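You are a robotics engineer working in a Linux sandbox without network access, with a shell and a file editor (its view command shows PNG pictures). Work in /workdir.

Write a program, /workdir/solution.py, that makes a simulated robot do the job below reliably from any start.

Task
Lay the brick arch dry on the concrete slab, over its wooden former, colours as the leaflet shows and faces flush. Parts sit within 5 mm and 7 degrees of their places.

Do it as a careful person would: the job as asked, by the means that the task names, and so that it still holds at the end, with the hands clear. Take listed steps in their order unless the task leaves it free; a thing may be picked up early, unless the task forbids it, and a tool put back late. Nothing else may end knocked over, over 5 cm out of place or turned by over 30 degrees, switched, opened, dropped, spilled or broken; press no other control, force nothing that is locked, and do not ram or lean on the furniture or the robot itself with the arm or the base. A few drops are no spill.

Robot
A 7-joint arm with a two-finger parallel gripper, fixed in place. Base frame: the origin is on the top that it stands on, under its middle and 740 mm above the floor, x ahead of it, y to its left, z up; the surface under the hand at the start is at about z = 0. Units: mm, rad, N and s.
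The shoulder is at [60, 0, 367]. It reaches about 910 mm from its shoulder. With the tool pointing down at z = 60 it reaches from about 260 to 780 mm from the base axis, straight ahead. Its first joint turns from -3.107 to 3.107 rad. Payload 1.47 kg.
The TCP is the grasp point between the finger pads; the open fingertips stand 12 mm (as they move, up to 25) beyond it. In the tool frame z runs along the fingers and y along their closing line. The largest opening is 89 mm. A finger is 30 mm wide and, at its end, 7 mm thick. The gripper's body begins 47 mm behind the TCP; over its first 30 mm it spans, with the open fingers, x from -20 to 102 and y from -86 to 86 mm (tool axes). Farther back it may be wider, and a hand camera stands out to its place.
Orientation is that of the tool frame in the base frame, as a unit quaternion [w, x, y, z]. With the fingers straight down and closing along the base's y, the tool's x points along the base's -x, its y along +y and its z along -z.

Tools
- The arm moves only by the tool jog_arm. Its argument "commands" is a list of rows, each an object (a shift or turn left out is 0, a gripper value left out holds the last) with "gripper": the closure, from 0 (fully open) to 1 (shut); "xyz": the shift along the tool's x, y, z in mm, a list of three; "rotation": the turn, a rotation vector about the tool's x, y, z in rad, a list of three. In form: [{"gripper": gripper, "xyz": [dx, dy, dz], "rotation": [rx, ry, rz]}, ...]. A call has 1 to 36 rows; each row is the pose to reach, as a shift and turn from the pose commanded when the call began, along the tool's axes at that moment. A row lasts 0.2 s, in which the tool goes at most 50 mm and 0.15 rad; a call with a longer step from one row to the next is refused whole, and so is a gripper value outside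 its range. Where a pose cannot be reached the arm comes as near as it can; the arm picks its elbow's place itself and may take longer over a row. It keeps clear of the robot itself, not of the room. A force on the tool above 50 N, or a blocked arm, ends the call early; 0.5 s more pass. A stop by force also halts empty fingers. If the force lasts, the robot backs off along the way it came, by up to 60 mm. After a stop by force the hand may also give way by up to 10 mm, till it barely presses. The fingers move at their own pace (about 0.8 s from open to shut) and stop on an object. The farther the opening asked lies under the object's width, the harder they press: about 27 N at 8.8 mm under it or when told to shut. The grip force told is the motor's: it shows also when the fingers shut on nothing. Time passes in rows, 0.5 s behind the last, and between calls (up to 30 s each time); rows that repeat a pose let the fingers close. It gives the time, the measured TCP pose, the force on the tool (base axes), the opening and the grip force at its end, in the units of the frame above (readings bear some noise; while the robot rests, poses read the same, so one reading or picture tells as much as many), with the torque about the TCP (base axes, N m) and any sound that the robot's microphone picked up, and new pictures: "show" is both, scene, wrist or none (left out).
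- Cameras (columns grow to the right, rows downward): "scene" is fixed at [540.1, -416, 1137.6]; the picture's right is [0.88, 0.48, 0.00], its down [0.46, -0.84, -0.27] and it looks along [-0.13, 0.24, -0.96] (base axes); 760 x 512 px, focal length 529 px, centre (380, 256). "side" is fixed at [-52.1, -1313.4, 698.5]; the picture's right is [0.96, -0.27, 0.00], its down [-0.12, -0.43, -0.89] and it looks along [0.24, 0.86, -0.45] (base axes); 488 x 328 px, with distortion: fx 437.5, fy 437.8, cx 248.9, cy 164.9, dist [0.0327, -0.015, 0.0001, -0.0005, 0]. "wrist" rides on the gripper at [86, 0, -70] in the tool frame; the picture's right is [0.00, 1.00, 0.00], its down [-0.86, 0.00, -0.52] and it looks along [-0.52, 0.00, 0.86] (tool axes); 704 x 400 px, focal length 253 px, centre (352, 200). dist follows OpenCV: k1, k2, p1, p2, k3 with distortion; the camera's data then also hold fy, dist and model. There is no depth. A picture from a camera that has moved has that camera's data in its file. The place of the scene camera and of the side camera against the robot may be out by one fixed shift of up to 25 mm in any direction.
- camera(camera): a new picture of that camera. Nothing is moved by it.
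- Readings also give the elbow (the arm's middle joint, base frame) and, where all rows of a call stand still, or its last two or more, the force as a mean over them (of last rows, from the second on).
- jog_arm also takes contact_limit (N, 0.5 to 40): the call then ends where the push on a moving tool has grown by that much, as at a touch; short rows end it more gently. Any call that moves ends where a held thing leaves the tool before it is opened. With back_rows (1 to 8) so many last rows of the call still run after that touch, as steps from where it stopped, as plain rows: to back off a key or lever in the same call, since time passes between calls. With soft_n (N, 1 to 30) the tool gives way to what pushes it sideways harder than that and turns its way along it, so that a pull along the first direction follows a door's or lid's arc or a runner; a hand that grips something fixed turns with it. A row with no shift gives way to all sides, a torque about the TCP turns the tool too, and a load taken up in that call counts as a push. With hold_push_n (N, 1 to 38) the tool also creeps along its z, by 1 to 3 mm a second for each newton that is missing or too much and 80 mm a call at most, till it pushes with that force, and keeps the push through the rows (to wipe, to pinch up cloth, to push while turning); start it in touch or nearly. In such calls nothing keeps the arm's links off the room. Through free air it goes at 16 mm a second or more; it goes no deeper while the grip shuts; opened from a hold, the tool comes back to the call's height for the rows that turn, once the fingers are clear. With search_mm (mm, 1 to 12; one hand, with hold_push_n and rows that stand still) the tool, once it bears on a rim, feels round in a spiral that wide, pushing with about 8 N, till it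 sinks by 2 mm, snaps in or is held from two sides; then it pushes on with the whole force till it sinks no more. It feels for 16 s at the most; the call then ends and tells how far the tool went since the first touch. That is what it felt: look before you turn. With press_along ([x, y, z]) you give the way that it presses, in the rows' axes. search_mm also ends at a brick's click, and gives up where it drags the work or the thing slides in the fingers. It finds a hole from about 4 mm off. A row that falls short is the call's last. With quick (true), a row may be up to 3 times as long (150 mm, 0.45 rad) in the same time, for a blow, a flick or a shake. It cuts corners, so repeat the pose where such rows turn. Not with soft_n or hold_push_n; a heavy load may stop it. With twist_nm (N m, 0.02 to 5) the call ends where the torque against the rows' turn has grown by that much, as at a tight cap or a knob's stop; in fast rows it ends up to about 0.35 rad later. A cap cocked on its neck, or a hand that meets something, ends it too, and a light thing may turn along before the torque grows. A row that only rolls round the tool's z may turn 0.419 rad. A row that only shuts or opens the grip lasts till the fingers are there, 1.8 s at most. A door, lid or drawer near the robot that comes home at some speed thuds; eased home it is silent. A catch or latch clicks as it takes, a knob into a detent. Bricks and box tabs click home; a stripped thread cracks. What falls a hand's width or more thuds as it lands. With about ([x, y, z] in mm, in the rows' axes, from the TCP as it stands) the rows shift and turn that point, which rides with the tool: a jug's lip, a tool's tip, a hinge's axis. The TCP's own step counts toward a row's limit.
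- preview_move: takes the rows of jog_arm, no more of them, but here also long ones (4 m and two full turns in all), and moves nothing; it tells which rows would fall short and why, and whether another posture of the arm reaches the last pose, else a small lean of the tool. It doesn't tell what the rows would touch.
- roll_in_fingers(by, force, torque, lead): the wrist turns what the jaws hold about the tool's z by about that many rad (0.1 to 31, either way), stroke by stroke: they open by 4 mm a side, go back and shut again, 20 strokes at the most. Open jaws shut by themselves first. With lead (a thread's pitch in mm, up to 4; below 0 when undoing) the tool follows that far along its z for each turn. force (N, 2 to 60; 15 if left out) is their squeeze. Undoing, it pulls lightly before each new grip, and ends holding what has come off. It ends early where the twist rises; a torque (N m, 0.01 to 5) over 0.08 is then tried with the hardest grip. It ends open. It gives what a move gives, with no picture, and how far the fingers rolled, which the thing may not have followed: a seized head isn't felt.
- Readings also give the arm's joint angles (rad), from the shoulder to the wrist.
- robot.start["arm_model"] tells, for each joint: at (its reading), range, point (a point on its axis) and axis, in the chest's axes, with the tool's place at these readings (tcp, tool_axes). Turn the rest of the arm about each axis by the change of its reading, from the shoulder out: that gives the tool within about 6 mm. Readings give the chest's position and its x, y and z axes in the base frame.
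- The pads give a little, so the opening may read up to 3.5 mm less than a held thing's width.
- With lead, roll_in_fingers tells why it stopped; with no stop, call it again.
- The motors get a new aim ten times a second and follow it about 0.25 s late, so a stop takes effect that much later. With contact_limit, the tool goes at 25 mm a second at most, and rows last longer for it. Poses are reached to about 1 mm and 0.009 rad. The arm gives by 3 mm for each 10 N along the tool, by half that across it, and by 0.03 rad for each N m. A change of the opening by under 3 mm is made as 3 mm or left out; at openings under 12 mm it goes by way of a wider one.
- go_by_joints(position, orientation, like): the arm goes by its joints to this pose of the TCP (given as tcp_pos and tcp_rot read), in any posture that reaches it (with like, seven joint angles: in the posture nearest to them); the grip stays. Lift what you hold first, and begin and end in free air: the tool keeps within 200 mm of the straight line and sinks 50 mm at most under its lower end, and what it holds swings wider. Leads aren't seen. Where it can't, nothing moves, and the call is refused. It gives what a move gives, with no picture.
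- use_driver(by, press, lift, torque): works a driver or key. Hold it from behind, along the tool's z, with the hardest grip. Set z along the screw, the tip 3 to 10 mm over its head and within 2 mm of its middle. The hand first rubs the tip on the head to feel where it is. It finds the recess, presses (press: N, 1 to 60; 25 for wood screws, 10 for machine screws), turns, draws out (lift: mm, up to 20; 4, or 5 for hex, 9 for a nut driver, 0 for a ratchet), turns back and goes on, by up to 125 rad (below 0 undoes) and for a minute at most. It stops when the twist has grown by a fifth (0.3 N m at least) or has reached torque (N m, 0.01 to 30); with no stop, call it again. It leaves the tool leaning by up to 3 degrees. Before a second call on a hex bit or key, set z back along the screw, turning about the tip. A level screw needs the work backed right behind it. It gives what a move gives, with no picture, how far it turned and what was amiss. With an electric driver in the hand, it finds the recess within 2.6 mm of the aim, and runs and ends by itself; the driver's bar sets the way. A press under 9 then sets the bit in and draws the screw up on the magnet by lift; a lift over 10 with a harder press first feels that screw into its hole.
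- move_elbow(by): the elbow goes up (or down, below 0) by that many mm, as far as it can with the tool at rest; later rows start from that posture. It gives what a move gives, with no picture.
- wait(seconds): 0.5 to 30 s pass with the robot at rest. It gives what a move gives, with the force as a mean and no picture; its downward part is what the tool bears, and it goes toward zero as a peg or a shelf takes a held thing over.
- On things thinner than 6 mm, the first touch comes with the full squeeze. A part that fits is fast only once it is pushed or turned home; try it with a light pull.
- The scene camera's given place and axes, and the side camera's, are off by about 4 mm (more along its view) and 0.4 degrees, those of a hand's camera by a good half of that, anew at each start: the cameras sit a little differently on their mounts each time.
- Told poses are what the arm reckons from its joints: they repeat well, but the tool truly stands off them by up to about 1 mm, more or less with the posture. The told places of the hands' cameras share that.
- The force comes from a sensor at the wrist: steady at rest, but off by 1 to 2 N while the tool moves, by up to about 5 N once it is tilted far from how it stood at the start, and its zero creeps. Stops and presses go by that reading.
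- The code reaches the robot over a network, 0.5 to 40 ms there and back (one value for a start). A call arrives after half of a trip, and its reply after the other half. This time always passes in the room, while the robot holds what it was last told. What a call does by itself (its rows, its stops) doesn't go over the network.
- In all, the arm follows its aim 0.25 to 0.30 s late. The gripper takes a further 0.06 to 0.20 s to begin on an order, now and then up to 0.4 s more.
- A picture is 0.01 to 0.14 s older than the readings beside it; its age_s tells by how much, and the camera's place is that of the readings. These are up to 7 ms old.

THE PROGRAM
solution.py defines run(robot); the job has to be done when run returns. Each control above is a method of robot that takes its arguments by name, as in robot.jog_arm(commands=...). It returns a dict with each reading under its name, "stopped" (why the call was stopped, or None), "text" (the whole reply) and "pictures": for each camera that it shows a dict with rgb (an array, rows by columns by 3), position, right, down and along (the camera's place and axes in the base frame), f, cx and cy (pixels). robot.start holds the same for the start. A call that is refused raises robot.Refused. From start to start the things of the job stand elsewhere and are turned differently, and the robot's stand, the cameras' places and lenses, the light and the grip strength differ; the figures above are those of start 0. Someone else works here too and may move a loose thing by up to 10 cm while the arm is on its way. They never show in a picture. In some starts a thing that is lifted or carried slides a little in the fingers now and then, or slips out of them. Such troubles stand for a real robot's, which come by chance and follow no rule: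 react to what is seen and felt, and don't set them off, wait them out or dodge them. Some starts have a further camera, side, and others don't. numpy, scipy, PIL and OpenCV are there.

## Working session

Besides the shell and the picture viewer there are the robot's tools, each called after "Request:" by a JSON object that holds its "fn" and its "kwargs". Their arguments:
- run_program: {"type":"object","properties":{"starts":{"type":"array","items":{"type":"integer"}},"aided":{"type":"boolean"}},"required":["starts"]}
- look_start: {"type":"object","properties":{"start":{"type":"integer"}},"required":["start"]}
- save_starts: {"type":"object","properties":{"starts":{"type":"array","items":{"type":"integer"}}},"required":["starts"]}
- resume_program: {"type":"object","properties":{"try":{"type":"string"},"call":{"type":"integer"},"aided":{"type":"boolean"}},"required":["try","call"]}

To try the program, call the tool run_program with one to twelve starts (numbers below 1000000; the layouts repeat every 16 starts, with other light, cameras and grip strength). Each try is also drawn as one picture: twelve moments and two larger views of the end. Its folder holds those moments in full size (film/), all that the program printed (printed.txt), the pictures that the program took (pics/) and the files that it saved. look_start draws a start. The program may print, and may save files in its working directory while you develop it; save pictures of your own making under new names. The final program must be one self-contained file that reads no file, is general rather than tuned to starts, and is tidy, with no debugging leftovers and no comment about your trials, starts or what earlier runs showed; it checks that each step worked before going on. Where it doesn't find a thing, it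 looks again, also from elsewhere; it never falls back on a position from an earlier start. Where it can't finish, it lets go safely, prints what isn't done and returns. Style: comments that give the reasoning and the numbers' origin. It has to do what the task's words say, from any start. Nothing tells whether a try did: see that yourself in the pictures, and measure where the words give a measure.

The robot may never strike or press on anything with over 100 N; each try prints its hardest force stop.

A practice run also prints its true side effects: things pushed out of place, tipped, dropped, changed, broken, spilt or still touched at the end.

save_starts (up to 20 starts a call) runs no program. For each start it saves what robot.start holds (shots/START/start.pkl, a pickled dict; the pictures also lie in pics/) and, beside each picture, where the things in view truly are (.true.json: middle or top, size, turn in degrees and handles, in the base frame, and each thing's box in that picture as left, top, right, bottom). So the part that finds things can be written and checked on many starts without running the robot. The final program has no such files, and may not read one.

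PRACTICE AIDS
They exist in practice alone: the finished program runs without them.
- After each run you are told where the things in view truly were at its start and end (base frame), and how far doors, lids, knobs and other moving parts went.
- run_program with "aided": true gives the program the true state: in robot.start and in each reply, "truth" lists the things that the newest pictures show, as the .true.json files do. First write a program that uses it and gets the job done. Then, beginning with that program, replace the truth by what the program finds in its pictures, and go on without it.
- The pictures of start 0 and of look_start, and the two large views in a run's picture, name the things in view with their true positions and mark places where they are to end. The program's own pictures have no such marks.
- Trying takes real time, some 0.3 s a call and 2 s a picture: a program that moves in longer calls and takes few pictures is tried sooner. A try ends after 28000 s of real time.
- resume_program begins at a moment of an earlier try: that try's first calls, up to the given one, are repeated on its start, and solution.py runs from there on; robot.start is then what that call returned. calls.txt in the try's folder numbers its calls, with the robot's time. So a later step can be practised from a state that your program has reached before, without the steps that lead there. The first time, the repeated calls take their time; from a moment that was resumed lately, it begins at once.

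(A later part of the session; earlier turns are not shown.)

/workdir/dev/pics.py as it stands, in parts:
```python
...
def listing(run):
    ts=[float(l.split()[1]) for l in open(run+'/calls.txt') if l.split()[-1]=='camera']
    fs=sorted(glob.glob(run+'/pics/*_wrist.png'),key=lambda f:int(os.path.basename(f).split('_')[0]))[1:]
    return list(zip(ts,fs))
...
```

```bash
cd /workdir; cat src/p6_site.py
```

```text
# ---------------------------------------------------------------------------------------------
# Knowing where everything is
# ---------------------------------------------------------------------------------------------

class Trouble(Exception):
    """The job cannot go on."""


class Site:
    """What is known of the table and of all on it, kept up to date from the wrist camera."""

    def __init__(self, arm):
        self.arm = arm
        self.balance = self.table = self.wall = self.slab = None
        self.correction = np.eye(4)
        self.fixtures = [STAND, COLUMN]
        self.parts = []
        self.seats = arch_seats(np.eye(4))
        self.held = None        # its pose is in the tool frame
        self.arch_in_doubt = False
        self.queried = []       # parts of the arch that have looked wrong since it last grew

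    @property
    def in_hand(self):
        return self.held.at(self.arm.tool @ self.held.T)

    @property
    def visible(self):
        return self.fixtures + self.parts + ([self.in_hand] if self.held else [])

    @property
    def obstacles(self):
        return [self.wall] + self.fixtures + self.parts

    def floor(self, points):
        """The height of the table or the slab under the points."""
        if self.slab is None:
            return np.zeros(len(points))
        local = place(inverse(self.slab.T), points)
        return self.slab.T[2, 3] * (abs(local[:, :2]) < SLAB.corners.max(0)[:2]).all(1)

    def on_slab(self, thing):
        return self.floor(thing.centre[None])[0] > 0

    def settled(self, thing):
        """The thing set flat on the table; None if it leans or lies on something else."""
        flat = thing.settled()
        distance, angle = thing.error_to(flat.T)
        return flat if distance < 3 and angle < 0.07 else None

    def missing(self):
        """One seat for each part that is known neither on the table nor in the hand."""
        seats = list(self.seats)
        for part in self.parts + [self.held] * bool(self.held):
            taken = next((seat for seat in seats if seat.suits(part)), None)
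            seats = [seat for seat in seats if seat is not taken]
        return seats

    def filling(self, seat):
        """The part that sits well in this seat, if any."""
        return next((part for part in self.parts
                     if seat.suits(part) and (part.error_to(seat.T) < GOOD_FIT).all()), None)

    # Getting about

    def go_over(self, goal, onward=()):
        """Move the hand to above the goal; False unless it can go on there and to the poses after.

        The arm picks its posture as it rises, so the swing is planned anew after each rise.
        """
        arm, cramped = self.arm, False
        if abs(arm.wanted - arm.opening) > 3 and not self.held:
            arm.grip(arm.wanted)
        for _ in range(12):
            way = route(arm.aim, arm.joints, goal, arm.opening, self.held, self.obstacles,
                        self.table)
            if way and way[0] is arm.aim:
                return (all(arm.swing(joints) for joints in way[1])
                        and (not onward or arm.can_follow([goal, *onward])))
            if cramped and not way or way and not arm.line(way[0], 40):
                break
            if not way:
                cramped = True
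                self.withdraw()
        log('  NO ROUTE', goal[:3, 3])  #DEV
        return False

    def go_to(self, goal, onward=()):
        return self.go_over(goal, onward) and self.arm.line(goal, 40)

    def withdraw(self):
        """Get the hand out of a tight place, gently and by the roomiest way."""
        arm, obstacles = self.arm, Obstacles(self.obstacles)
        back = -arm.aim[:3, 2]
        ways = [unit(Z + share * back) for share in (0, 0.5, 1, 3, 100)]

        def room(way):
            tools = [shifted(arm.aim, way * distance) for distance in (8, 20, 35, 60)]
            gaps = [obstacles.hand_gap(T, arm.opening) for T in tools]
            if self.held:
                gaps += [obstacles.gap(place(T @ self.held.T, self.held.kind.skin)) for T in tools]
            return np.minimum(gaps, 10).sum() + 5 * way[2]

        arm.line(shifted(arm.aim, 60 * max(ways, key=room)), contact_limit=20)

    # Taking pictures

    def views_of(self, pictures):
        return [View(p, self.balance, self.correction, p["opening"]) for p in pictures]

    def look(self):
        return self.views_of([self.arm.picture()])[0]

    def pictures_from(self, poses):
        """Pictures from those of the poses that are in reach and well clear of everything."""
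        obstacles = Obstacles(self.obstacles)
        return [self.arm.picture() for T in poses
                if min(obstacles.hand_gap(T, FULL_OPENING), obstacles.arm_gap(T)) > 25
                and self.go_to(T)]

    def tour(self, offset=0.0):
        """Pictures of the whole table: a near ring looking inward, a far ring looking down."""
        poses = []
        for radius, lean in ((270, 0.15), (610, 0.5)):
            ring = [aimed_at(place(pose(SHOULDER * [1, 1, 0], Z * b), X * radius), 480, b, lean)
                    for b in np.arange(120, -121, -5) * DEG + offset]
            ring = [T for T in ring if self.wall.distance(T[:3, 3]) > 150
                    and inside_table(self.table, T[:3, 3]) > -30]
            poses = poses[::-1] + thinned(ring, len(ring) // 6 + 2)
        return self.pictures_from(poses)

    def round_about(self, point, height, slants=None):
        """Pictures of one spot with the TCP that high, at these headings and leans of the hand.

        If none are given: from both sides and from beyond it, as seen from the robot.
        """
        bearing = np.arctan2(point[1], point[0] - SHOULDER[0])
        slants = slants or [(bearing + heading, lean) for heading, lean in (
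            (1.5, 0.05), (1.5, 0.8), (0, 0.05), (0, 0.7), (-1.5, 0.8), (-1.5, 0.05))]
        trials = [[aimed_at(point, d, *slant) for d in range(200, 900, 10)] for slant in slants]
        return self.pictures_from([next(T for T in poses if T[2, 3] > height) for poses in trials])

    # Finding things

    def find_table(self, pictures, views_of):
        hues_seen = [hue for hue in (table_hue(picture["rgb"]) for picture in pictures) if hue]
        if not hues_seen:
            raise Trouble("the table is not to be seen")
        self.balance = np.median(hues_seen, 0)
        views = views_of(pictures)
        self.table = table_outline(views)
        self.wall = wall_behind(self.table)
        return views

    def survey(self):
        """Find the leaflet and the slab, fit the camera's mount to the slab, find the parts."""
        self.find_table([self.arm.robot.start["pictures"]["scene"]],
                        lambda pictures: [View(pictures[0], self.balance)])
        # Until all is known the hand stays well above the leaflet's top, the highest thing here.
        up, upright = raised(self.arm.aim, 370)
        if self.arm.line(up) and upright is not None:
            self.arm.swing(upright)
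        pictures = []
        for offset in (0, 12 * DEG, -12 * DEG):
            pictures += self.tour(offset)
            views = self.find_table(pictures, self.views_of)
            leaflet = search(views, self.fixtures, self.table, [LEAFLET], GREY, self.floor,
                             [GREY, BEIGE, RED])
            slab = search(views, self.fixtures + leaflet, self.table, [SLAB], GREY, self.floor)
            if slab and leaflet:
                break
        else:
            raise Trouble("the slab and the leaflet were not both found")
        slab, leaflet = slab[0], leaflet[0]
        self.fixtures += [leaflet, slab]
        views += self.views_of(self.round_about(slab.centre, 310))
        slab.T = fit_lengthwise(slab, X, views, [leaflet]).T
        self.correction = calibrate(views, [slab], self.fixtures, self.correction)
        self.slab, self.seats = slab, arch_seats(slab.T)
        leaflet.T = fit_lengthwise(leaflet, Y, views, [slab]).T
        log('slab', slab.T[:3, 3], turn_of(slab.T), 'mount', self.correction[:3, 3], turn_of(self.correction) * 1000, len(views), 'leaflet', leaflet.centre, edge_match(leaflet, views, [slab]))  #DEV
        self.find_parts(views)

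    def find_parts(self, views, near=None):
        """Search pictures for the missing parts; near a given spot also for ones that lean.

        The former, which is the first sort, is too large to be made out in one close picture.
        """
        for colour, family in SORTS[len(views) == 1:]:
            def wanted():
                return [seat.kind for seat in self.missing()
                        if seat.colour == colour and seat.kind in family]

            if wanted():
                kinds = [kind for kind in family if kind in wanted()]
                self.parts += search(views, self.visible, self.table, kinds, colour, self.floor,
                                     most=len(wanted()))
            for kind in family:     # one too many of a kind was taken for the wrong one
                alike = [p for p in self.parts if p.kind is kind and p.colour == colour]
                if wanted() and len(alike) > sum(seat.suits(p) for seat in self.seats for p in alike[:1]):
                    self.parts.remove(min(alike, key=lambda p: edge_match(p, views, self.visible)))
                    self.parts += search(views, self.visible, self.table, wanted()[:1], colour, self.floor)
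            for kind in wanted() if near is not None else []:
                self.parts += search_anyhow(views, self.visible, self.table, [kind], colour, near)
        log('found', len(self.parts), 'missing', *map(str, self.missing()))  #DEV

    def refit(self, part, views):
        """The part as the pictures show it near its known pose, and how well that matches."""
        flat = self.settled(part)
        others = [thing for thing in self.visible if thing is not part]
        restraint = UNTURNED if part.kind is FORMER and len(views) == 1 else 1

        def fit_from(T):
            spread, axes = ((NEAR_FLAT, None) if flat else
                            (NEARBY * restraint, T @ pose(part.kind.centre)))
            fitted = fit_edges(part.at(T), views, others, spread, axes, reaches=(5, 3, 2, 1.5, 1))
            return fitted, merit(fitted, views, others)

        start = (flat or part).T
        fitted, match = fit_from(start)
        if match < 0.75:        # it may have been knocked farther than one fit reaches
            nudges = itertools.product((-8, 0, 8), (-8, 0, 8), (-0.2, 0, 0.2))
            trials = [fit_from(pose(part.centre + (x, y, 0), Z * turn) @ shifted(start, -part.centre))
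                      for x, y, turn in nudges]
            best = max(trials, key=lambda trial: trial[1])
            fitted, match = best if best[1] > match + 0.1 else (fitted, match)
        log('  refit', str(part), fitted.centre, 'moved', fitted.centre - part.centre, fitted.error_to(part.T)[1] / DEG, 'match', match, bool(flat))  #DEV
        return fitted, match

    def remeasure(self, part, view):
        """Take a part's pose from a close picture; if it does not show there, forget it."""
        seen, match = self.refit(part, [view])
        part.T = seen.T
        if match < 0.6:
            self.parts.remove(part)
            self.arch_in_doubt |= self.on_slab(part)
            if not self.on_slab(part):
                self.find_parts([view])
        self.update(view)

    def review(self, views):
        """Forget the loose parts where the pictures show bare table; doubt the arch likewise.

        In the shade between the bricks the former looks grey, so that does not count against it.
        """
        for part in list(self.parts):
            share = colour_shares(part, views, self.visible)
            wrong = share.sum() - share[part.colour] - share[GREY] * (part.kind is FORMER)
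            if self.on_slab(part) and wrong > 0.5 and part not in self.queried:
                log('  doubt', str(part), part.centre, share)  #DEV
                self.queried.append(part)
                self.arch_in_doubt = True
            elif not self.on_slab(part) and share[TABLE] > 0.15:
                log('  gone', str(part), part.centre, share)  #DEV
                self.parts.remove(part)

    def update(self, view):
        """Take in what one picture shows to have moved."""
        count = len(self.parts)
        self.review([view])
        if len(self.parts) < count:
            self.find_parts([view])

    def inspect_arch(self):
        """Measure all that stands on the slab anew, from its far face, its ends and above."""
        face = self.slab.T[:3, 1] * np.sign(self.slab.T[:3, 1] @ (self.slab.centre - SHOULDER))
        facing = np.arctan2(face[1], face[0])
        slants = [(facing + heading, lean) for heading, lean in (
            (1.3, 0.0), (0.6, -0.3), (0, 0.6), (0, -0.3), (-0.6, -0.3), (-1.3, 0.0))]
        views = self.views_of(self.round_about(place(self.slab.T, Z * 110), 330, slants))
        self.check_arch(views)

    def check_arch(self, views):
        """Bring the poses of the parts on the slab in line with these pictures, from the top down.

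        Of a brick in the arch only one face shows, which fixes it poorly along the line of sight.
        So it is fitted freely only where the pictures do not bear out a pose close to its own.
        """
        for part in sorted(filter(self.on_slab, self.parts), key=lambda part: -part.centre[2]):
            if colour_shares(part, views, self.visible).sum() > 0.7:
                others = [thing for thing in self.visible if thing is not part]
                close = fit_edges(part, views, others, UNMOVED)
                match = merit(close, views, others)
                seen, free_match = (close, match) if match > 0.75 else self.refit(part, views)
                if free_match > max(match + 0.2, 0.72):
                    part.T = seen.T
                elif match > 0.6:
                    part.T = close.T
                else:
                    self.parts.remove(part)
        for seat in self.seats[::-1]:       # a part that is missed may be in or near its seat
            if any(seat.suits(other) for other in self.missing()) and not overlaps(seat, self.parts):
                part = Thing(seat.kind, seat.colour, seat.T)
                if colour_shares(part, views, self.visible)[seat.colour] > 0.5:
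                    seen, match = self.refit(part, views)
                    self.parts += [seen] if match > 0.72 else []
        log('  ARCH', [[round(v, 1) for v in min((p.error_to(s.T) / [1, DEG] for p in self.parts if s.suits(p)), key=sum, default=[99])] for s in self.seats])  #DEV
        self.review(views)
        if self.missing():
            self.find_parts(views, self.slab.centre)
        self.arch_in_doubt = False

    def recover(self, near, offset):
        """Look for the missing parts round a spot, and failing that all over the table."""
        near = near * [1, 1, 0]
        for take in (lambda: self.round_about(near, 310), lambda: self.tour(offset)):
            if self.missing():
                views = self.views_of(take())
                self.review(views)
                self.find_parts(views, near)

    # Measuring at close range

    def drift(self, view):
        """The small shift by which this picture shows the slab and the former off their poses.

        It takes out the arm's own error near the seat. Without a plain sight of both it is nil.
        """
        former = self.filling(self.seats[0])
        guide = Thing(SLAB_WITH_FORMER, GREY, self.slab.T)
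        others = [thing for thing in self.visible if thing not in (former, self.slab)]
        fitted = fit_edges(guide, [view], others, DRIFT, reaches=(2.5, 1.5, 1, 1))
        log('  drift', place(inverse(guide.T), fitted.T[:3, 3]), turn_of(inverse(guide.T) @ fitted.T) * 1000, edge_match(fitted, [view], others))  #DEV
        plain = former and edge_match(fitted, [view], others) > 0.8
        return fitted.T @ inverse(guide.T) if plain else np.eye(4)

    def fit_held(self, view):
        """The held part's pose in the tool frame as a picture shows it, and how well it matches."""
        expected, pads = self.held.at(view.tool @ self.held.T), view.tool @ pose(Z * 6)

        def slipped(slips):
            return np.array([pads @ pose([x, 0, z], Y * turn * DEG) @ inverse(pads) @ expected.T
                             for x, z, turn in slips])

        def fit_from(T, reach, spread=IN_FINGERS):
            part = fit_edges(expected.at(T), [view], self.parts, spread, pads,
                             reaches=(reach, 3, 2, 1.5, 1))
            return merit(part, [view], self.parts), inverse(view.tool) @ part.T

        # Of the former little but the round crown shows, so it takes more to prove that it turned.
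        restraint, margin = (UNTURNED, 0.12) if expected.kind is FORMER else (1, 0.03)
        first, trials = fit_from(expected.T, 6, IN_FINGERS * restraint), []
        if first[0] < 0.92:     # the two edges of a face seen nearly edge-on are easily mixed up
            trials += [fit_from(T, 3) for T in slipped(3 * np.vstack([np.eye(3), -np.eye(3)]))]
        if max(match for match, _ in [first, *trials]) < 0.8:       # it has slid or turned far
            poses = slipped(itertools.product(range(-24, 25, 4), range(-12, 45, 4),
                                              range(-48, 49, 6)))
            scores = Evidence([view], [expected.colour], []).score(expected.kind, poses, 12)
            trials += [fit_from(poses[k], 6) for k in np.argsort(-scores)[:40:2]]
        best = max(trials, key=lambda trial: trial[0], default=first)
        match, T = best if best[0] > first[0] + margin else first
        return self.held.at(T), match

    def measure_held(self, view):
        """Measure, in free air, how the part sits in the fingers; False if that does not show."""
        held, match = self.fit_held(view)
        log('  held', held.centre - self.held.centre, turn_of(held.T @ inverse(self.held.T)) / DEG, 'match', match)  #DEV
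        if match > 0.5:
            self.held = held
        return match > 0.5

    def has_slid(self, view):
        """Whether another pose in the fingers now fits the picture clearly better, or none does.

        Near the seat the neighbours' edges may mislead a fit, so small changes are not taken up.
        """
        before = merit(self.held.at(view.tool @ self.held.T), [view], self.parts)
        held, match = self.fit_held(view)
        log('  slid?', held.error_to(self.held.T) / [1, DEG], 'match', match, before)  #DEV
        if (held.error_to(self.held.T) > [1.5, 2 * DEG]).any() and match > max(before + 0.12, 0.5):
            self.held = held
            return True
        return max(before, match) < 0.4
```

```bash
cd /workdir; cat src/p7_work.py; cat dev/devhead.py; cat dev/inject.py
```

```text
# ---------------------------------------------------------------------------------------------
# Building
# ---------------------------------------------------------------------------------------------

class Mason:
    """Brings the parts to their seats one by one, and puts right what goes wrong on the way."""

    def __init__(self, arm, site):
        self.arm, self.site = arm, site
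        self.barred = []        # poses of the tool at which a grasp has just failed
        self.shunned = []       # places on the table where the held part could not be set down
        self.width = 0.0        # of what is held

    def laid(self):
        """For each seat, the part that sits well in it and on well laid ones; else None."""
        parts = []
        for k, seat in enumerate(self.site.seats):
            below = parts[-2:] if seat.kind is KEYSTONE else parts[max(k - 2, 0):][:1]
            parts.append(self.site.filling(seat) if all(below) else None)
        return parts

    def build(self):
        site = self.site
        searches, lost, checked = 0, 0, False
        for _ in range(110):
            if _time.time() > T0 + 2600: raise Trouble('DEV time limit')  #DEV
            laid = self.laid()
            seat = None if all(laid) else site.seats[laid.index(None)]
            lacking = seat and not any(seat.suits(p) and p not in laid for p in site.parts)
            if site.held:
                self.unload()
            elif site.arch_in_doubt or not (seat or checked):
                self.arm.set_opening(FULL_OPENING)
                site.inspect_arch()
                checked = True
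            elif not seat:
                return
            elif len(site.missing()) > lost or lacking:
                searches = searches + 1 if len(site.missing()) <= lost else 0
                if searches > 2:
                    raise Trouble(f"a {seat} is nowhere to be seen")
                self.arm.set_opening(FULL_OPENING)
                site.recover(self.arm.tool[:3, 3], searches * 10 * DEG)
                lost = len(site.missing())
            else:
                checked, lost = False, len(site.missing())
                self.make_move(*self.choose(seat, laid))
        raise Trouble("too many attempts have failed")

    def choose(self, seat, laid):
        """The next part to move, with its grasp and where it goes."""
        site = self.site
        things = site.obstacles
        spare = [part for part in site.parts if part not in laid]
        empty = [s for s, part in zip(site.seats, laid) if not part]
        astray = [part for part in spare
                  if min(s.distance(place(part.T, part.kind.skin)).min() for s in empty) < 4]

        def first(parts, plan):
            return next(((part, move) for part in parts if (move := plan(part))), None)

        def places(part, shunned=()):
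            return resting_places(part, [*things, *shunned], site.table, part.kind.stances)

        def aside(part, shunned=()):
            here = part.at(part.T)      # a new place has to be clear of the old one
            return any_move(part, places(part, [here, *shunned]), things, self.barred)

        def make_room(parts, seats, limit=np.inf):
            blockers, hands = self.in_the_way(parts, seats, spare, limit)
            return first(blockers, lambda part: aside(part, hands))

        # What lies where the arch is to be goes first, from the top down.
        if astray:
            choice = first(sorted(astray, key=lambda part: -part.centre[2]), aside)
            for part in astray:
                choice = choice or make_room([part], places(part))
            if not choice:
                raise Trouble(f"a {astray[0]} lies in the way and cannot be taken")
            return choice
        # So does what the finished arch would shut in.
        finished = [site.wall, *site.fixtures, *site.seats]
        cornered = [part for part in spare
                    if site.slab.distance(part.centre) < 160 and not can_take(part, finished)]
        choice = first(cornered, lambda part: best_move(
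            part, [seat] * seat.suits(part), things, self.barred, EASY) or aside(part))
        if choice:
            return choice

        suited = [part for part in spare if seat.suits(part)]
        best, cost = None, np.inf
        for part in suited:
            move = best_move(part, [seat], things, self.barred, cost)
            best, cost = ((part, move), move[0]) if move else (best, cost)
        if cost < EASY:
            return best
        choice = make_room(suited, [seat], EASY) or first(
            suited, lambda part: move_to_regrip(part, seat, things, site.table, self.barred))
        if choice and choice[1][0] + 0.3 < cost:
            return choice
        choice = best or make_room(suited, [seat])
        for part in suited:
            choice = (choice or make_room([part], places(part))
                      or first([part], lambda part: move_to_turn(part, seat, things, site.table, self.barred))
                      or first([part], aside))
        if not choice:
            raise Trouble(f"there is no way to bring a {seat}")
        return choice

    def in_the_way(self, parts, seats, spare, limit):
        """The loose parts that keep one of these parts from being taken to one of the seats.

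        With them come the shapes of the hand that need the room.
        """
        fixed = [thing for thing in self.site.obstacles if thing not in spare]
        for part in parts:
            move = best_move(part, seats, fixed, self.barred, limit)
            if move:
                _, grasp, end = move

                def hinders(other):
                    it = Obstacles([other], table=False)
                    return min(*pick_gap(part, grasp, way_off(part), it, it),
                               *put_gap(end, inverse(grasp.T), grasp.width, it)) < 5

                return ([other for other in spare if other is not part and hinders(other)],
                        [hand_at(T, grasp.opening) for T in (grasp.on(part), end.T @ grasp.T)])
        return [], []

    def make_move(self, part, move):
        _, grasp, seat = move
        log('MOVE', sum(map(bool, self.laid())), str(part), part.centre, '->', seat.centre, 'cost', move[0], 'w', grasp.width, 'lean', round(np.arccos(-.99999 * (part.T @ grasp.T)[2, 2]) / DEG), round(np.arccos(-.99999 * (seat.T @ grasp.T)[2, 2]) / DEG), 'real', _time.time() % 10000)  #DEV
        dump(self.site, f'state{self.arm.time:.0f}.pkl')  #DEV
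        if self.has_way(part, grasp, seat) and self.pick(part, grasp) and self.put(seat):
            self.barred.clear()

    def has_way(self, part, grasp, seat):
        """Whether there is a way to carry the part from where it is to its seat."""
        if route(shifted(grasp.on(part), way_off(part)[-1]), None, offered(seat) @ grasp.T, grasp.width,
                 part.at(inverse(grasp.T)), [t for t in self.site.obstacles if t is not part], self.site.table):
            return True
        log('  no way')  #DEV
        self.barred.append(grasp.on(part))
        return False

    def pick(self, part, grasp):
        """Look at the part from just above, grip it and lift it; False if it is not held."""
        arm, site = self.arm, self.site
        arm.set_opening(grasp.opening)
        tool = grasp.on(part)
        self.barred.append(tool)        # till the move has succeeded
        if not site.go_to(tool @ pose(-Z * HOVER), [tool, shifted(tool, way_off(part)[-1])]):
            return self.back_away()
        site.remeasure(part, site.look())
        rest = [thing for thing in site.obstacles if thing is not part]
        gaps = pick_gap(part, grasp, way_off(part), Obstacles(rest), Obstacles([*rest, part]))
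        if part not in site.parts or least(gaps, 1.5) < 0:
            return False
        tool = grasp.on(part)
        if not (arm.line(tool @ pose(-Z * (HOVER - 15))) and arm.line(tool, contact_limit=8)):
            return self.back_away()
        arm.grip(grasp.width - 14)      # 9 mm under the width gives the full squeeze
        if grasp.skew: log('  SKEW', grasp.skew / DEG, grasp.width, arm.opening)  #DEV
        if not -5 < arm.opening - grasp.width < 3 + SKEW_WIDENING * abs(grasp.skew):
            arm.grip(grasp.opening)
            return self.back_away()
        self.barred.pop()
        site.parts.remove(part)
        site.arch_in_doubt |= site.on_slab(part)    # what lay under it may have shifted too
        site.held = part.at(inverse(arm.tool) @ grasp.squared(part, arm.opening))
        self.width, self.shunned = arm.opening, []
        for shift in way_off(part):
            if not arm.line(shifted(tool, shift), 15):
                break
        return self.still_holding()

    def back_away(self):
        """Something was not where it was thought to be: get clear and look again."""
        log('  MISHAP', self.arm.stopped)  #DEV
        self.site.arch_in_doubt |= self.site.floor(self.arm.tool[None, :3, 3])[0] > 0
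        self.site.withdraw()
        self.site.update(self.site.look())
        return False

    def still_holding(self):
        """When the part has slipped out, the fingers close to the opening that was asked for."""
        site = self.site
        if "left" in (self.arm.stopped or "") or "held" in (self.arm.stopped or ""):
            self.arm.follow([self.arm.aim])
        if site.held and self.arm.opening < self.arm.wanted + 5:
            log('  DROPPED', site.in_hand.centre)  #DEV
            site.arch_in_doubt |= site.slab.distance(site.in_hand.centre * [1, 1, 0]) < 120
            site.held = None
            site.withdraw()
        return site.held is not None

    def put(self, seat):
        """Set the held part down in a seat and let go; False if that did not come about."""
        arm, site = self.arm, self.site
        in_arch = site.on_slab(seat)
        for _ in range(5):
            end = seat.T @ inverse(site.held.T)
            arrived = site.go_over(offered(seat) @ inverse(site.held.T), [end, end @ pose(-Z * HOVER)])
            if not (self.still_holding() and arrived):
                return False
            view = site.look()
            known = site.measure_held(view)
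            site.update(view)
            free = Obstacles(site.parts).gap(place(seat.T, seat.kind.skin)) > -3.5
            room = least(put_gap(seat, site.held.T, self.width, Obstacles(site.obstacles)), 1)
            if not (free and room > 0) or in_arch and (site.arch_in_doubt or not known):
                log('  cannot put', known, free, room)  #DEV
                return False
            if np.greater(apart(end, seat.T @ inverse(site.held.T)), (10, 8 * DEG)).any():
                continue        # it has slid so far that the way down is another
            outcome = self.lower(seat) if in_arch else self.set_down(seat)
            log('  outcome', outcome)  #DEV
            if outcome == "seated":
                self.let_go(in_arch)
                return True
            if outcome == "dropped":
                return False
            site.arch_in_doubt |= in_arch and outcome == "blocked"
            arm.line(shifted(arm.aim, OFFER * seat.way_out), 10, contact_limit=15)
            if not self.still_holding() or outcome == "blocked":
                return False
        return False

    def lower(self, seat):
        """Bring the held part into its seat, by sight and then by feel; says how that ended."""
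        arm, site = self.arm, self.site
        drift = np.eye(4)

        def tool_at(gap):
            return shifted(drift @ seat.T, gap * seat.way_out) @ inverse(site.held.T)

        for gap in (OFFER, 6):
            arrived = arm.line(tool_at(gap), contact_limit=6)
            if not self.still_holding():
                return "dropped"
            if not arrived:
                break
            view, free_force = site.look(), arm.force
            if site.has_slid(view):
                return "slid"
            drift = site.drift(view)
        if not arrived and gap == OFFER:
            return "blocked"
        # The last of the way at 5 mm/s, for the arm stops a quarter of a second late. A part that
        # touches early is riding on a neighbour, and is eased the way that it is pushed. On the
        # flat rims of its sockets the former feels no such push, so it is tried to either side.
        for aside in (3, -6, 9, -12, 0):
            if apart(arm.tool, tool_at(0))[0] > 3.5:
                arm.line(tool_at(2.5), 2, contact_limit=4)
            if not arm.stopped or apart(arm.tool, tool_at(0))[0] < 3.5:
                arm.line(tool_at(0), 1, contact_limit=4)
            if not self.still_holding():
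                return "dropped"
            log('  at', place(inverse(site.slab.T), site.in_hand.centre) - place(inverse(site.slab.T), seat.centre), site.in_hand.error_to(seat.T)[1] / DEG, 'F', arm.force - free_force)  #DEV
            short = apart(arm.tool, tool_at(0))[0]
            if short < 2.8:
                return "seated"
            push = np.cross(seat.way_out, np.cross(arm.force - free_force, seat.way_out))
            ease = 0.7 * unit(push) * (np.linalg.norm(push) > 0.5)
            if seat.kind is FORMER and short > 15:
                ease = ease + aside * seat.T[:3, 0]
            drift = shifted(drift, ease)
            arm.follow([shifted(arm.aim, 3 * seat.way_out), shifted(arm.aim, ease + 3 * seat.way_out)])
            if site.has_slid(site.look()):
                return "slid"
        return "blocked"

    def set_down(self, seat):
        """Lower the held part by feel till it rests on the table; says how that ended.

        However it may sit in the fingers, it touches less than 45 mm before it should.
        """
        arm, site = self.arm, self.site
        end = seat.T @ inverse(site.held.T)
        spare = min(Obstacles(site.obstacles).hand_gap(end, self.width) - 1, 25)
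        if all(arm.line(shifted(end, gap * Z), contact_limit=6) for gap in (OFFER, 8)):
            arm.line(shifted(end, -spare * Z), 2, contact_limit=4)
        touched, short = arm.stopped, arm.tool[2, 3] - end[2, 3]
        if not self.still_holding():
            return "dropped"
        log('  set down', short, arm.force, bool(touched))  #DEV
        return "seated" if short < (45 if touched else 3) else "blocked"

    def let_go(self, on_arch):
        """Open, back away and see how the part has come to rest."""
        arm, site = self.arm, self.site
        part, site.held = site.in_hand, None
        site.parts.append(part)
        arm.grip(self.width + 14)
        arm.line(arm.aim @ pose(-Z * HOVER), 20)
        view = site.look()
        site.remeasure(part, view)
        if on_arch:
            part.T = inverse(site.drift(view)) @ part.T
            site.arch_in_doubt |= part not in self.laid()
            site.queried.clear()
        log('  LAID', [(k, place(inverse(site.slab.T), part.centre) - place(inverse(site.slab.T), s.centre), round(part.error_to(s.T)[1] / DEG, 1)) for k, s in enumerate(site.seats) if part.error_to(s.T)[0] < 15])  #DEV

    def unload(self):
        """Set a part that could not be laid down on a free spot of the table."""
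        site = self.site
        if Obstacles(site.obstacles).gap(place(site.in_hand.T, site.held.kind.skin)) < 30:
            site.withdraw()
        if not self.still_holding():
            return
        site.measure_held(site.look())
        others, held = Obstacles(site.obstacles), site.held
        places = [Seat(s.kind, s.colour, s.T @ S, Z) for S in held.kind.symmetries
                  for s in resting_places(site.in_hand, site.obstacles + self.shunned, site.table,
                                          held.kind.stances)]
        for seat in sorted(places, key=lambda seat: (seat.T @ inverse(held.T))[2, 2]):
            if least(put_gap(seat, held.T, self.width, others)) > 0:
                self.shunned.append(seat)
                self.put(seat)
                return
        raise Trouble(f"there is no place to set the {held} down")

    def give_up(self):
        """Leave nothing in the fingers and the hand clear of the work."""
        arm, site = self.arm, self.site
        with contextlib.suppress(Trouble):
            for _ in range(3):
                if site.held:
                    self.unload()
        if site.held:       # straight down till it rests on something
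            arm.line(shifted(arm.aim, -Z * arm.aim[2, 3]), contact_limit=5)
            arm.grip(self.width + 14)
            site.held = None
        if site.wall and Obstacles(site.obstacles).hand_gap(arm.aim, arm.opening) < 40:
            site.withdraw()


def run(robot):
    arm = Arm(robot)
    site = Site(arm)
    mason = Mason(arm, site)
    log('start', _time.time() % 10000)  #DEV
    try:
        site.survey()
        dump(site, 'world.pkl')  #DEV
        mason.build()
        print("The arch is laid.")
    except (Trouble, robot.Refused) as why:
        dump(site, 'last.pkl')  #DEV
        print(f"Stopped: {why}.")
        with contextlib.suppress(robot.Refused):
            mason.give_up()
        left = [str(seat) for seat, part in zip(site.seats, mason.laid()) if not part]
        print("Not laid:", ", ".join(left) or "nothing, but the last check was not made")
    log('end', _time.time() % 10000, _time.process_time())  #DEV

DEBUG = False
import time as _time
np.set_printoptions(precision=2, suppress=True, linewidth=200, legacy='1.25')
def log(*a):
    with open('log.txt', 'a') as f:
        print(*[round(x, 2) if isinstance(x, float) else x for x in a], file=f)
T0 = _time.time()
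def dump(site, name):
    import pickle
    if site.table is not None:
        pickle.dump((site.table, [([STRAIGHT, WEDGE, KEYSTONE, FORMER, SLAB, LEAFLET].index(k.kind), k.colour, k.T) for k in site.visible[2:]]), open(name, 'wb'))


# practice only: lets go of the held part now and then, to exercise the recovery
_run = run
def run(robot):
    rng = np.random.default_rng(int(robot.start["pictures"]["wrist"]["rgb"].sum()))
    sites = []; init = Site.__init__
    def remember(self, arm): init(self, arm); sites.append(self)
    Site.__init__ = remember
    def hooked(name, p):
        plain = getattr(Arm, name)
        def method(arm, *a, **k):
            ok = plain(arm, *a, **k)
            site = sites[0]
            if site.held and arm.opening > arm.wanted + 5 and rng.random() < p and Obstacles(site.obstacles).hand_gap(arm.tool, arm.opening + 14) > 2:
                log('  INJECT', name, site.in_hand.centre); w = arm.wanted; arm.grip(min(w + 28, 88.8)); arm.grip(w)
            return ok
        setattr(Arm, name, method)
    hooked('swing', 0.17); hooked('line', 0.015)
    _run(robot)
```

```bash
cd /workdir/dev; cat cm.py; cat ov.py; cat pics.py; cat summ.py; cat pt.py
```

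```text
# cm.py run n n ...: colour map beside the picture, cropped to the middle
import sys,json,cv2,numpy as np
sys.path.insert(0,'/workdir'); from solution import *
import glob
def load(run,n):
    f=f'/workdir/runs/{run}/pics/{n:03d}_wrist'
    p=json.load(open(f+'.json')); p['rgb']=cv2.imread(f+'.png')[...,::-1]; p['opening']=88.8
    return p
def balance(run):
    fs=sorted(glob.glob(f'/workdir/runs/{run}/pics/*_wrist.png'))[1:12]
    return np.median([h for h in (table_hue(cv2.imread(f)[...,::-1]) for f in fs) if h],0)
PAL=np.array([[0,120,120],[128,128,128],[220,200,120],[200,40,30],[0,0,0]],np.uint8)
if __name__=='__main__':
    run=sys.argv[1]; b=balance(run); rows=[]
    for n in sys.argv[2:]:
        p=load(run,int(n)); v=View(p,b)
        w,y,g=hues(p['rgb'])
        wm=cv2.applyColorMap(np.clip((w-b[0]-0.3)/0.9*255,0,255).astype(np.uint8),cv2.COLORMAP_JET)[...,::-1]
        rows.append(np.hstack([cv2.resize(i[60:300,180:500],None,fx=1.4,fy=1.4,interpolation=cv2.INTER_NEAREST) for i in (p['rgb'],PAL[v.colours],wm)]))
    cv2.imwrite('/workdir/v/a.png',np.vstack(rows)[...,::-1]); print(b)
# ov.py run state t [t..]: the wrist pictures at these robot times with the dumped state's edges drawn in
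import re; from pt import *; import pics as P; from cm import load,balance
def view_at(run,t,opening=88.8):
    L=open(f'/workdir/runs/{run}/log.txt').read().splitlines()
    v=[float(x) for x in re.findall(r'-?\d+\.?\d*(?:e-?\d+)?',next(l for l in L if l.startswith('slab')))]
    f=min(P.listing('/workdir/runs/'+run),key=lambda p:abs(p[0]-t))[1]
    return View(load(run,int(f.split('/')[-1][:-10])),balance(run),pose(v[6:9],np.array(v[9:12])/1000),opening)
def overlay(v,things,vis,sc=1):
    im=cv2.resize(v.rgb.astype(np.uint8)[...,::-1],None,fx=sc,fy=sc)
    for t in things:
        p,_,off,c,_=v.edges(t,vis,2)
        for (x,y),o,cc in zip((v.project(p)[0]+.5)*sc,off,c): cv2.circle(im,(int(x),int(y)),1,(0,255,0) if abs(o)<1.3 and cc>8 else (255,0,255),-1)
    return im
if __name__=='__main__':
    run=sys.argv[1]; s=world(run,sys.argv[2]); ims=[overlay(view_at(run,float(t)),s.parts,s.visible) for t in sys.argv[3:]]
    ims+=[ims[0]*0]*(len(ims)%2*(len(ims)>1))
    cv2.imwrite('/workdir/v/a.png',np.vstack([np.hstack(ims[k:k+2]) for k in range(0,len(ims),2)]))
# pics.py run cols scale t0-t1 ...: montage of the wrist pictures taken in these spans of robot time -> v/a.png
import sys,glob,cv2,numpy as np,os
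def listing(run):
    ts=[float(l.split()[1]) for l in open(run+'/calls.txt') if l.split()[-1]=='camera']
    fs=sorted(glob.glob(run+'/pics/*_wrist.png'),key=lambda f:int(os.path.basename(f).split('_')[0]))[1:]
    return list(zip(ts,fs))
if __name__=='__main__':
    run='/workdir/runs/'+sys.argv[1]; cols=int(sys.argv[2]); sc=float(sys.argv[3]); ims=[]
    for t,f in listing(run):
        if any(float(a.split('-')[0])<=t<=float(a.split('-')[1]) for a in sys.argv[4:]):
            im=cv2.resize(cv2.imread(f),None,fx=sc,fy=sc,interpolation=cv2.INTER_AREA if sc<1 else cv2.INTER_CUBIC)
            cv2.putText(im,f'{t} {os.path.basename(f)[:-10]}',(4,14),0,.5,(0,255,255)); ims.append(im)
    ims+=[ims[0]*0]*(-len(ims)%cols)
    cv2.imwrite('/workdir/v/a.png',np.vstack([np.hstack(ims[k:k+cols]) for k in range(0,len(ims),cols)]))
# summ.py glob: the unusual events of each try
import sys,glob,re,os
for run in sorted(glob.glob('/workdir/runs/'+sys.argv[1]),key=lambda r:(r.split('_start')[0],int(r.split('_start')[1]))):
    if not os.path.exists(run+'/log.txt'): continue
    L=open(run+'/log.txt').read().splitlines(); ev=[]; k='-'; t=0; laid=[]; arch=''
    for l in L:
        w=l.split()
        if not w: continue
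        if w[0]=='jog': t=w[2] if w[1]=='swing' else w[1]
        tag=None
        if w[0]=='MOVE': k=w[1]; n=locals().get('n',0)+1
        elif w[0] in('MISHAP','INJECT','doubt','gone','cannot','NO','REFUSED','preview','no'): tag=w[0]
        elif w[0]=='outcome' and w[1]!='seated': tag=w[1]
        elif w[0]=='found' and (w[1]!='16' or k!='-'): tag='found'+w[1]
        elif w[0]=='ARCH': arch=l; tag='ARCH'
        elif w[0]=='LAID' and w[1]=='[]': tag='aside'
        elif w[0]=='held':
            v=[float(x) for x in re.findall(r'-?\d+\.?\d*',l)]
            if max(map(abs,v[:6]))>2.5: tag=f'slide({max(map(abs,v[:3])):.0f}mm,{max(map(abs,v[3:6])):.0f}d,m{v[6]})'
        if 'passed its limit' in l and w[0]=='jog': tag='FORCE'
        if tag: ev.append(f'{k}@{float(t):.0f}:{tag}')
    e=[[float(x) for x in p.split(',')] for p in re.findall(r'\[([\d., ]+)\]',arch)]
    st=[float(l.split()[1]) for l in L if l.split()[:1] in(['start'],['end'])]
    print(run[14:],'moves',sum(l.startswith('MOVE') for l in L),'real',round((st[-1]-st[0])%10000),'worst',e and (max(x[0] for x in e),max(x[-1] for x in e)),' '.join(ev[:int(sys.argv[2]) if len(sys.argv)>2 else 14]),len(ev))
# offline planner test on a try's world.pkl:  pt.py '<run glob>'
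import sys,glob,os,time,pickle
sys.path.insert(0,'/workdir'); import solution; from solution import *
solution.log=lambda *a:None
KINDS=[STRAIGHT,WEDGE,KEYSTONE,FORMER,SLAB,LEAFLET]
def world(run,name='world'):
    table,w=pickle.load(open('/workdir/runs/'+run+'/'+name+'.pkl','rb'))
    things=[Thing(KINDS[k],c,T) for k,c,T in w]
    site=Site(None); site.table=table; site.wall=wall_behind(table)
    site.slab=[t for t in things if t.kind is SLAB][0]; site.seats=arch_seats(site.slab.T)
    site.fixtures+=[t for t in things if t.kind in KINDS[4:]]; site.parts=[t for t in things if t.kind in KINDS[:4]]
    return site
def play(site,steps=40,upto=16):
    m=Mason(None,site); out=[]; at=hand_down([450,0,370],0)
    for _ in range(steps):
        laid=m.laid()
        if all(laid[:upto]): break
        t0=time.time(); k=laid.index(None)
        try: part,(c,g,end)=m.choose(site.seats[k],laid)
        except Trouble as e: out.append(f'TROUBLE {k} {e} {time.time()-t0:.0f}s'); break
        tool=g.on(part)
        there=route(at,None,tool@pose(-Z*HOVER),g.opening,None,site.obstacles,site.table)
        back=route(shifted(tool,way_off(part)[-1]),None,offered(end)@g.T,g.width,part.at(inverse(g.T)),[t for t in site.obstacles if t is not part],site.table)
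        lean=lambda T: round(np.degrees(np.arccos(-(T@g.T)[2,2]*.99999)))
        out.append(f'{k}{"" if site.on_slab(end) else " ASIDE"+str(part.centre.round().astype(int))}:{c:.1f}{" SKEW%.0f"%(g.skew/DEG) if g.skew else ""}'+(f' w{g.width:.0f} {lean(part.T)}/{lean(end.T)}' if c>1.3 else '')+(f' {time.time()-t0:.0f}s' if time.time()-t0>5 else '')+('' if there and back else f' NOROUTE{bool(there)}{bool(back)}'))
        if not(there and back): m.barred.append(tool); continue
        m.barred.clear(); part.T=end.T if site.on_slab(end) else part.at(end.T).settled().T; at=end.T@g.T@pose(-Z*HOVER)
    else: out.append('TROUBLE endless')
    return out
def draw(site,extra=(),sc=.45):
    im=np.full((int(1700*sc),int(1300*sc),3),255,np.uint8)
    px=lambda p:np.c_[(p[:,0]+350)*sc,(950-p[:,1])*sc].astype(np.int32)
    cv2.polylines(im,[px(site.table)],True,(120,120,0))
    for t in [*site.fixtures,*site.parts,*extra]:
        for s in t.kind.body:
            c={GREY:(90,90,90),BEIGE:(60,170,210),RED:(0,0,220)}[t.colour]
            cv2.polylines(im,[cv2.convexHull(px(place(t.T,s.corners)))],True,(0,200,0) if any(t is e for e in extra) else c)
    return im
if __name__=='__main__':
    for run in [os.path.dirname(p)[14:] for a in sys.argv[1:] for p in sorted(glob.glob('/workdir/runs/'+a+'/world.pkl'))]:
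        t0=time.time(); print(run,' | '.join(play(world(run))),round(time.time()-t0),flush=True)
```

```bash
cd /workdir; grep -v "^    jog" runs/018_start500/log.txt | cut -c1-190 | head -90
```

```text
start 2728.91
slab [435.3    2.64  21.54] [-0.   -0.    0.78] mount [-0.64  1.33  5.3 ] [-5.3  -2.35 -1.74] 17 leaflet [495.2  434.63  50.65] 0.98
found 16 missing
MOVE 0 wooden former [ 221.52 -209.77   56.63] -> [435.29   2.66 124.54] cost 2.0 w 44.0 lean 70 0 real 2860.84
  refit wooden former [ 221.46 -209.49   56.04] moved [-0.05  0.28 -0.59] 0.16 match 0.95 False
  held [-3.24  0.1   1.57] [ 0.02 20.77 -0.05] match 0.59
  held [-0.74 -0.05 -0.66] [ 0.03 -0.07  0.  ] match 0.54
  slid? [0.45 0.14] match 0.52 0.52
  drift [ 0.   -0.04 -0.05] [-0.    0.01 -0.02] 0.59
  at [-1.    0.07 20.74] 0.18 F [-0.7 -0.2  0.3]
  slid? [0.63 0.19] match 0.47 0.35
  at [-3.84  0.72 20.93] 0.13 F [0.1 0.  0.3]
  slid? [1.08 0.2 ] match 0.48 0.24
  at [ 2.19  0.12 21.28] 0.48 F [ 0.2 -0.1  0.3]
  slid? [1.89 0.13] match 0.48 -0.17
  at [-7.13  0.34 21.24] 0.22 F [0.3 0.1 0.6]
  slid? [1.02 3.25] match 0.55 -0.19
  outcome slid
  held [-0.57  0.13  0.04] [-0.14 -0.06 -0.03] match 0.55
  slid? [0.2  0.14] match 0.51 0.53
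  drift [ 0.    0.24 -0.05] [0.   0.01 0.09] 0.66
  at [-1.39  0.23 20.67] 0.52 F [-1.3 -0.2  1.1]
  slid? [0.84 0.15] match 0.51 0.15
  at [-3.99  0.13 20.37] 0.32 F [-0.1  0.4  0.6]
  slid? [0.64 2.64] match 0.56 -0.06
  outcome slid
  held [-0.29 -0.08  0.11] [ 0.03 -0.03  0.03] match 0.41
  cannot put False True 40
  held [-0.29 -0.05  0.11] [ 0.02 -0.03  0.02] match 0.41
  held [-0.03 -0.28 -0.13] [ 0.21 -1.16  0.14] match 0.66
  set down 17.64 [ 0.3 -0.1 -3.3] True
  outcome seated
  refit wooden former [  34.27 -444.08  115.6 ] moved [ 9.58 -7.26 -5.04] 4.54 match 0.27 False
found 15 missing wooden former
  LAID []
found 16 missing
MOVE 0 red straight brick [758.55  69.31  15.13] -> [598.9  338.39  15.  ] cost 0.85 w 68.0 lean 0 0 real 2987.67
  refit red straight brick [757.28  69.28  15.08] moved [-1.27 -0.04 -0.05] 0.16 match 0.97 True
  held [-1.51  0.13 -0.16] [0.03 0.25 0.11] match 0.98
  set down 0.44 [-0.5  0.   0.4] True
  outcome seated
  refit red straight brick [599.31 338.03  14.98] moved [-0.28 -1.14 -0.46] 0.26 match 0.97 True
  LAID []
MOVE 0 wooden former [  52.84 -468.77  103.65] -> [435.29   2.66 124.54] cost 0.4 w 44.0 lean 0 0 real 3017.65
  refit wooden former [  53.59 -468.84  103.52] moved [ 0.76 -0.07 -0.13] 0.1 match 0.93 True
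  held [ 0.65  0.36 -1.08] [ 0.09 -0.01  0.04] match 0.6
  slid? [0.05 0.05] match 0.6 0.6
  drift [-0.12  0.13 -0.14] [-0.    0.03  0.12] 0.88
  slid? [0.09 0.14] match 0.6 0.59
  drift [0.1  0.76 0.62] [-1.2   0.03 -2.76] 0.91
  at [-0.53 -0.08  1.86] 0.21 F [0.4 0.3 0.1]
  outcome seated
  refit wooden former [435.2    2.1  125.53] moved [ 0.22 -0.12 -0.87] 0.21 match 0.63 False
  drift [-0.47 -0.02  0.14] [ 1.47 -0.12 -0.85] 0.98
  LAID [(0, array([ 0.02, -0.15,  0.85]), 0.1)]
MOVE 1 red straight brick [575.73 -75.01  15.17] -> [520.4   87.67  36.54] cost 1.08 w 50.0 lean 20 20 real 3059.52
  refit red straight brick [574.79 -73.78  14.9 ] moved [-0.94  1.24 -0.27] 0.15 match 0.96 True
  MISHAP None
  gone red straight brick [574.79 -73.78  14.9 ] [0.58 0.05 0.   0.32]
found 15 missing red straight brick
  gone grey keystone [696.38 467.36  46.68] [0.23 0.74 0.   0.  ]
found 15 missing grey keystone
found 16 missing
MOVE 1 red straight brick [ 537.75 -119.82   15.  ] -> [520.4   87.67  36.54] cost 1.11 w 50.0 lean 20 20 real 3116.13
  refit red straight brick [ 537.4  -118.94   14.72] moved [-0.35  0.88 -0.27] 0.13 match 0.96 True
  held [-1.27  0.45  0.05] [ 0.01 -0.09 -0.06] match 0.94
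  slid? [0.12 0.11] match 0.94 0.94
  drift [1.08 0.18 0.24] [0.41 0.4  0.38] 0.9
  slid? [0.17 0.22] match 0.9 0.93
  drift [ 0.59  0.04 -0.27] [-0.03  1.33 -1.68] 0.87
  at [0.64 0.05 0.87] 0.16 F [0.7 0.1 1.4]
  outcome seated
  refit red straight brick [521.41  88.35  36.98] moved [ 0.59  0.18 -0.43] 0.99 match 0.96 False
  drift [ 0.74  0.34 -0.06] [ 0.92  0.13 -0.91] 0.94
  LAID [(1, array([ 0.45, -0.45,  0.52]), 1.1)]
MOVE 2 red straight brick [ 429.97 -205.48   15.19] -> [350.2  -82.38  36.54] cost 1.07 w 50.0 lean 20 20 real 3143.46
  refit red straight brick [ 429.43 -204.58   14.69] moved [-0.53  0.89 -0.51] 0.1 match 0.96 True
  held [-1.19  0.93 -0.49] [0.09 0.06 0.17] match 0.97
  slid? [0.07 0.07] match 0.94 0.94
  drift [-0.56  0.75  0.18] [-0.08 -0.12  0.39] 0.72
  slid? [0.22 0.23] match 0.88 0.88
  drift [-0.1   0.41 -0.45] [-0.04 -1.04  1.4 ] 0.74
  at [-0.29 -0.31  1.02] 0.13 F [ 0.2 -0.1  0.1]
  outcome seated
  refit red straight brick [350.23 -83.18  36.32] moved [ 0.02 -0.38 -1.24] 0.92 match 0.96 False
  drift [-0.45  0.91 -0.57] [ 0.77 -0.24  0.18] 0.91
  LAID [(2, array([-0.1 , -1.46,  0.39]), 0.8)]
MOVE 3 beige straight brick [698.34 -12.26  15.14] -> [520.4   87.68  66.54] cost 0.86 w 50.0 lean 10 10 real 3166.56
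  refit beige straight brick [697.4  -12.06  14.89] moved [-0.94  0.2  -0.26] 0.11 match 0.49 True
found 15 missing beige straight brick
```

```bash
cd /workdir/dev; python3 - <<'E'
import pics as P
L=P.listing('/workdir/runs/018_start500')
print([(round(t),int(f.split('/')[-1][:-10])) for t,f in L][15:75])
E
grep -n "refit beige straight brick \[697.4" -B8 ../runs/018_start500/log.txt | cut -c1-120; ls ../runs/018_start500/state* | head -12
```

```text
[(61, 62), (66, 66), (99, 74), (111, 85), (114, 88), (118, 91), (122, 95), (126, 99), (130, 102), (133, 106), (138, 111), (142, 114), (146, 118), (150, 122), (154, 127), (155, 128), (162, 134), (172, 140), (178, 144), (181, 147), (184, 149), (188, 152), (190, 154), (201, 161), (212, 170), (223, 176), (233, 185), (247, 196), (251, 199), (254, 201), (260, 206), (269, 212), (279, 219), (286, 223), (288, 225), (293, 228), (297, 232), (301, 235), (303, 237), (309, 240), (310, 242), (315, 246), (320, 250), (324, 253), (325, 255), (326, 257), (330, 261), (333, 264), (335, 266), (340, 270), (344, 273), (355, 280), (367, 290), (371, 292), (373, 294), (380, 299), (389, 307), (399, 315), (403, 317), (405, 319)]
283-  drift [-0.45  0.91 -0.57] [ 0.77 -0.24  0.18] 0.91
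284-  LAID [(2, array([-0.1 , -1.46,  0.39]), 0.8)]
285-MOVE 3 beige straight brick [698.34 -12.26  15.14] -> [520.4   87.68  66.54] cost 0.86 w 50.0 lean 10 10 real 3166.5
286-    jog 413.9 1 [ 331.5 -103.3  128.4] err [ 0.14 -0.31 -0.27] 8.78 F [ 0.3 -0.4  0.2] w 68.5 elb 2 
287-    jog 415.5 5 [ 388.2 -124.2  204.2] err [0.68 0.26 0.67] 4.63 F [ 0.4 -0.3  0.1] w 68.5 elb 5 
288-    jog swing 417.4 [584.4 -98.6 212.5] err [0.81 0.52 0.52] 2.33 jerr 0.01 w 68.5 
289-    jog swing 419.0 [709.7 -24.6 134. ] err [ 0.46  0.28 -0.3 ] 0.95 jerr 0.01 w 68.5 
290-    jog 419.9 2 [708.8 -24.8 108.7] err [-0.34  0.06 -0.6 ] 2.1 F [ 0.5 -0.4  0. ] w 68.5 elb 2 
291:  refit beige straight brick [697.4  -12.06  14.89] moved [-0.94  0.2  -0.26] 0.11 match 0.49 True
../runs/018_start500/state1059.pkl
../runs/018_start500/state1120.pkl
../runs/018_start500/state1161.pkl
../runs/018_start500/state1187.pkl
../runs/018_start500/state1212.pkl
../runs/018_start500/state1271.pkl
../runs/018_start500/state1303.pkl
../runs/018_start500/state1352.pkl
../runs/018_start500/state1397.pkl
../runs/018_start500/state1424.pkl
../runs/018_start500/state1466.pkl
../runs/018_start500/state1506.pkl
```

```bash
cd /workdir/dev; python3 - <<'E'
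import pics as P
L=P.listing('/workdir/runs/018_start500')
print([(round(t),int(f.split('/')[-1][:-10])) for t,f in L if 410<t<430])
E
python3 cm.py 018_start500 85 $(python3 -c "
import pics as P
print([int(f.split('/')[-1][:-10]) for t,f in P.listing('/workdir/runs/018_start500') if 419<t<422][0])") 62
```

```text
[(411, 325), (420, 332), (426, 336), (427, 338)]
[-0.3   0.13]
```

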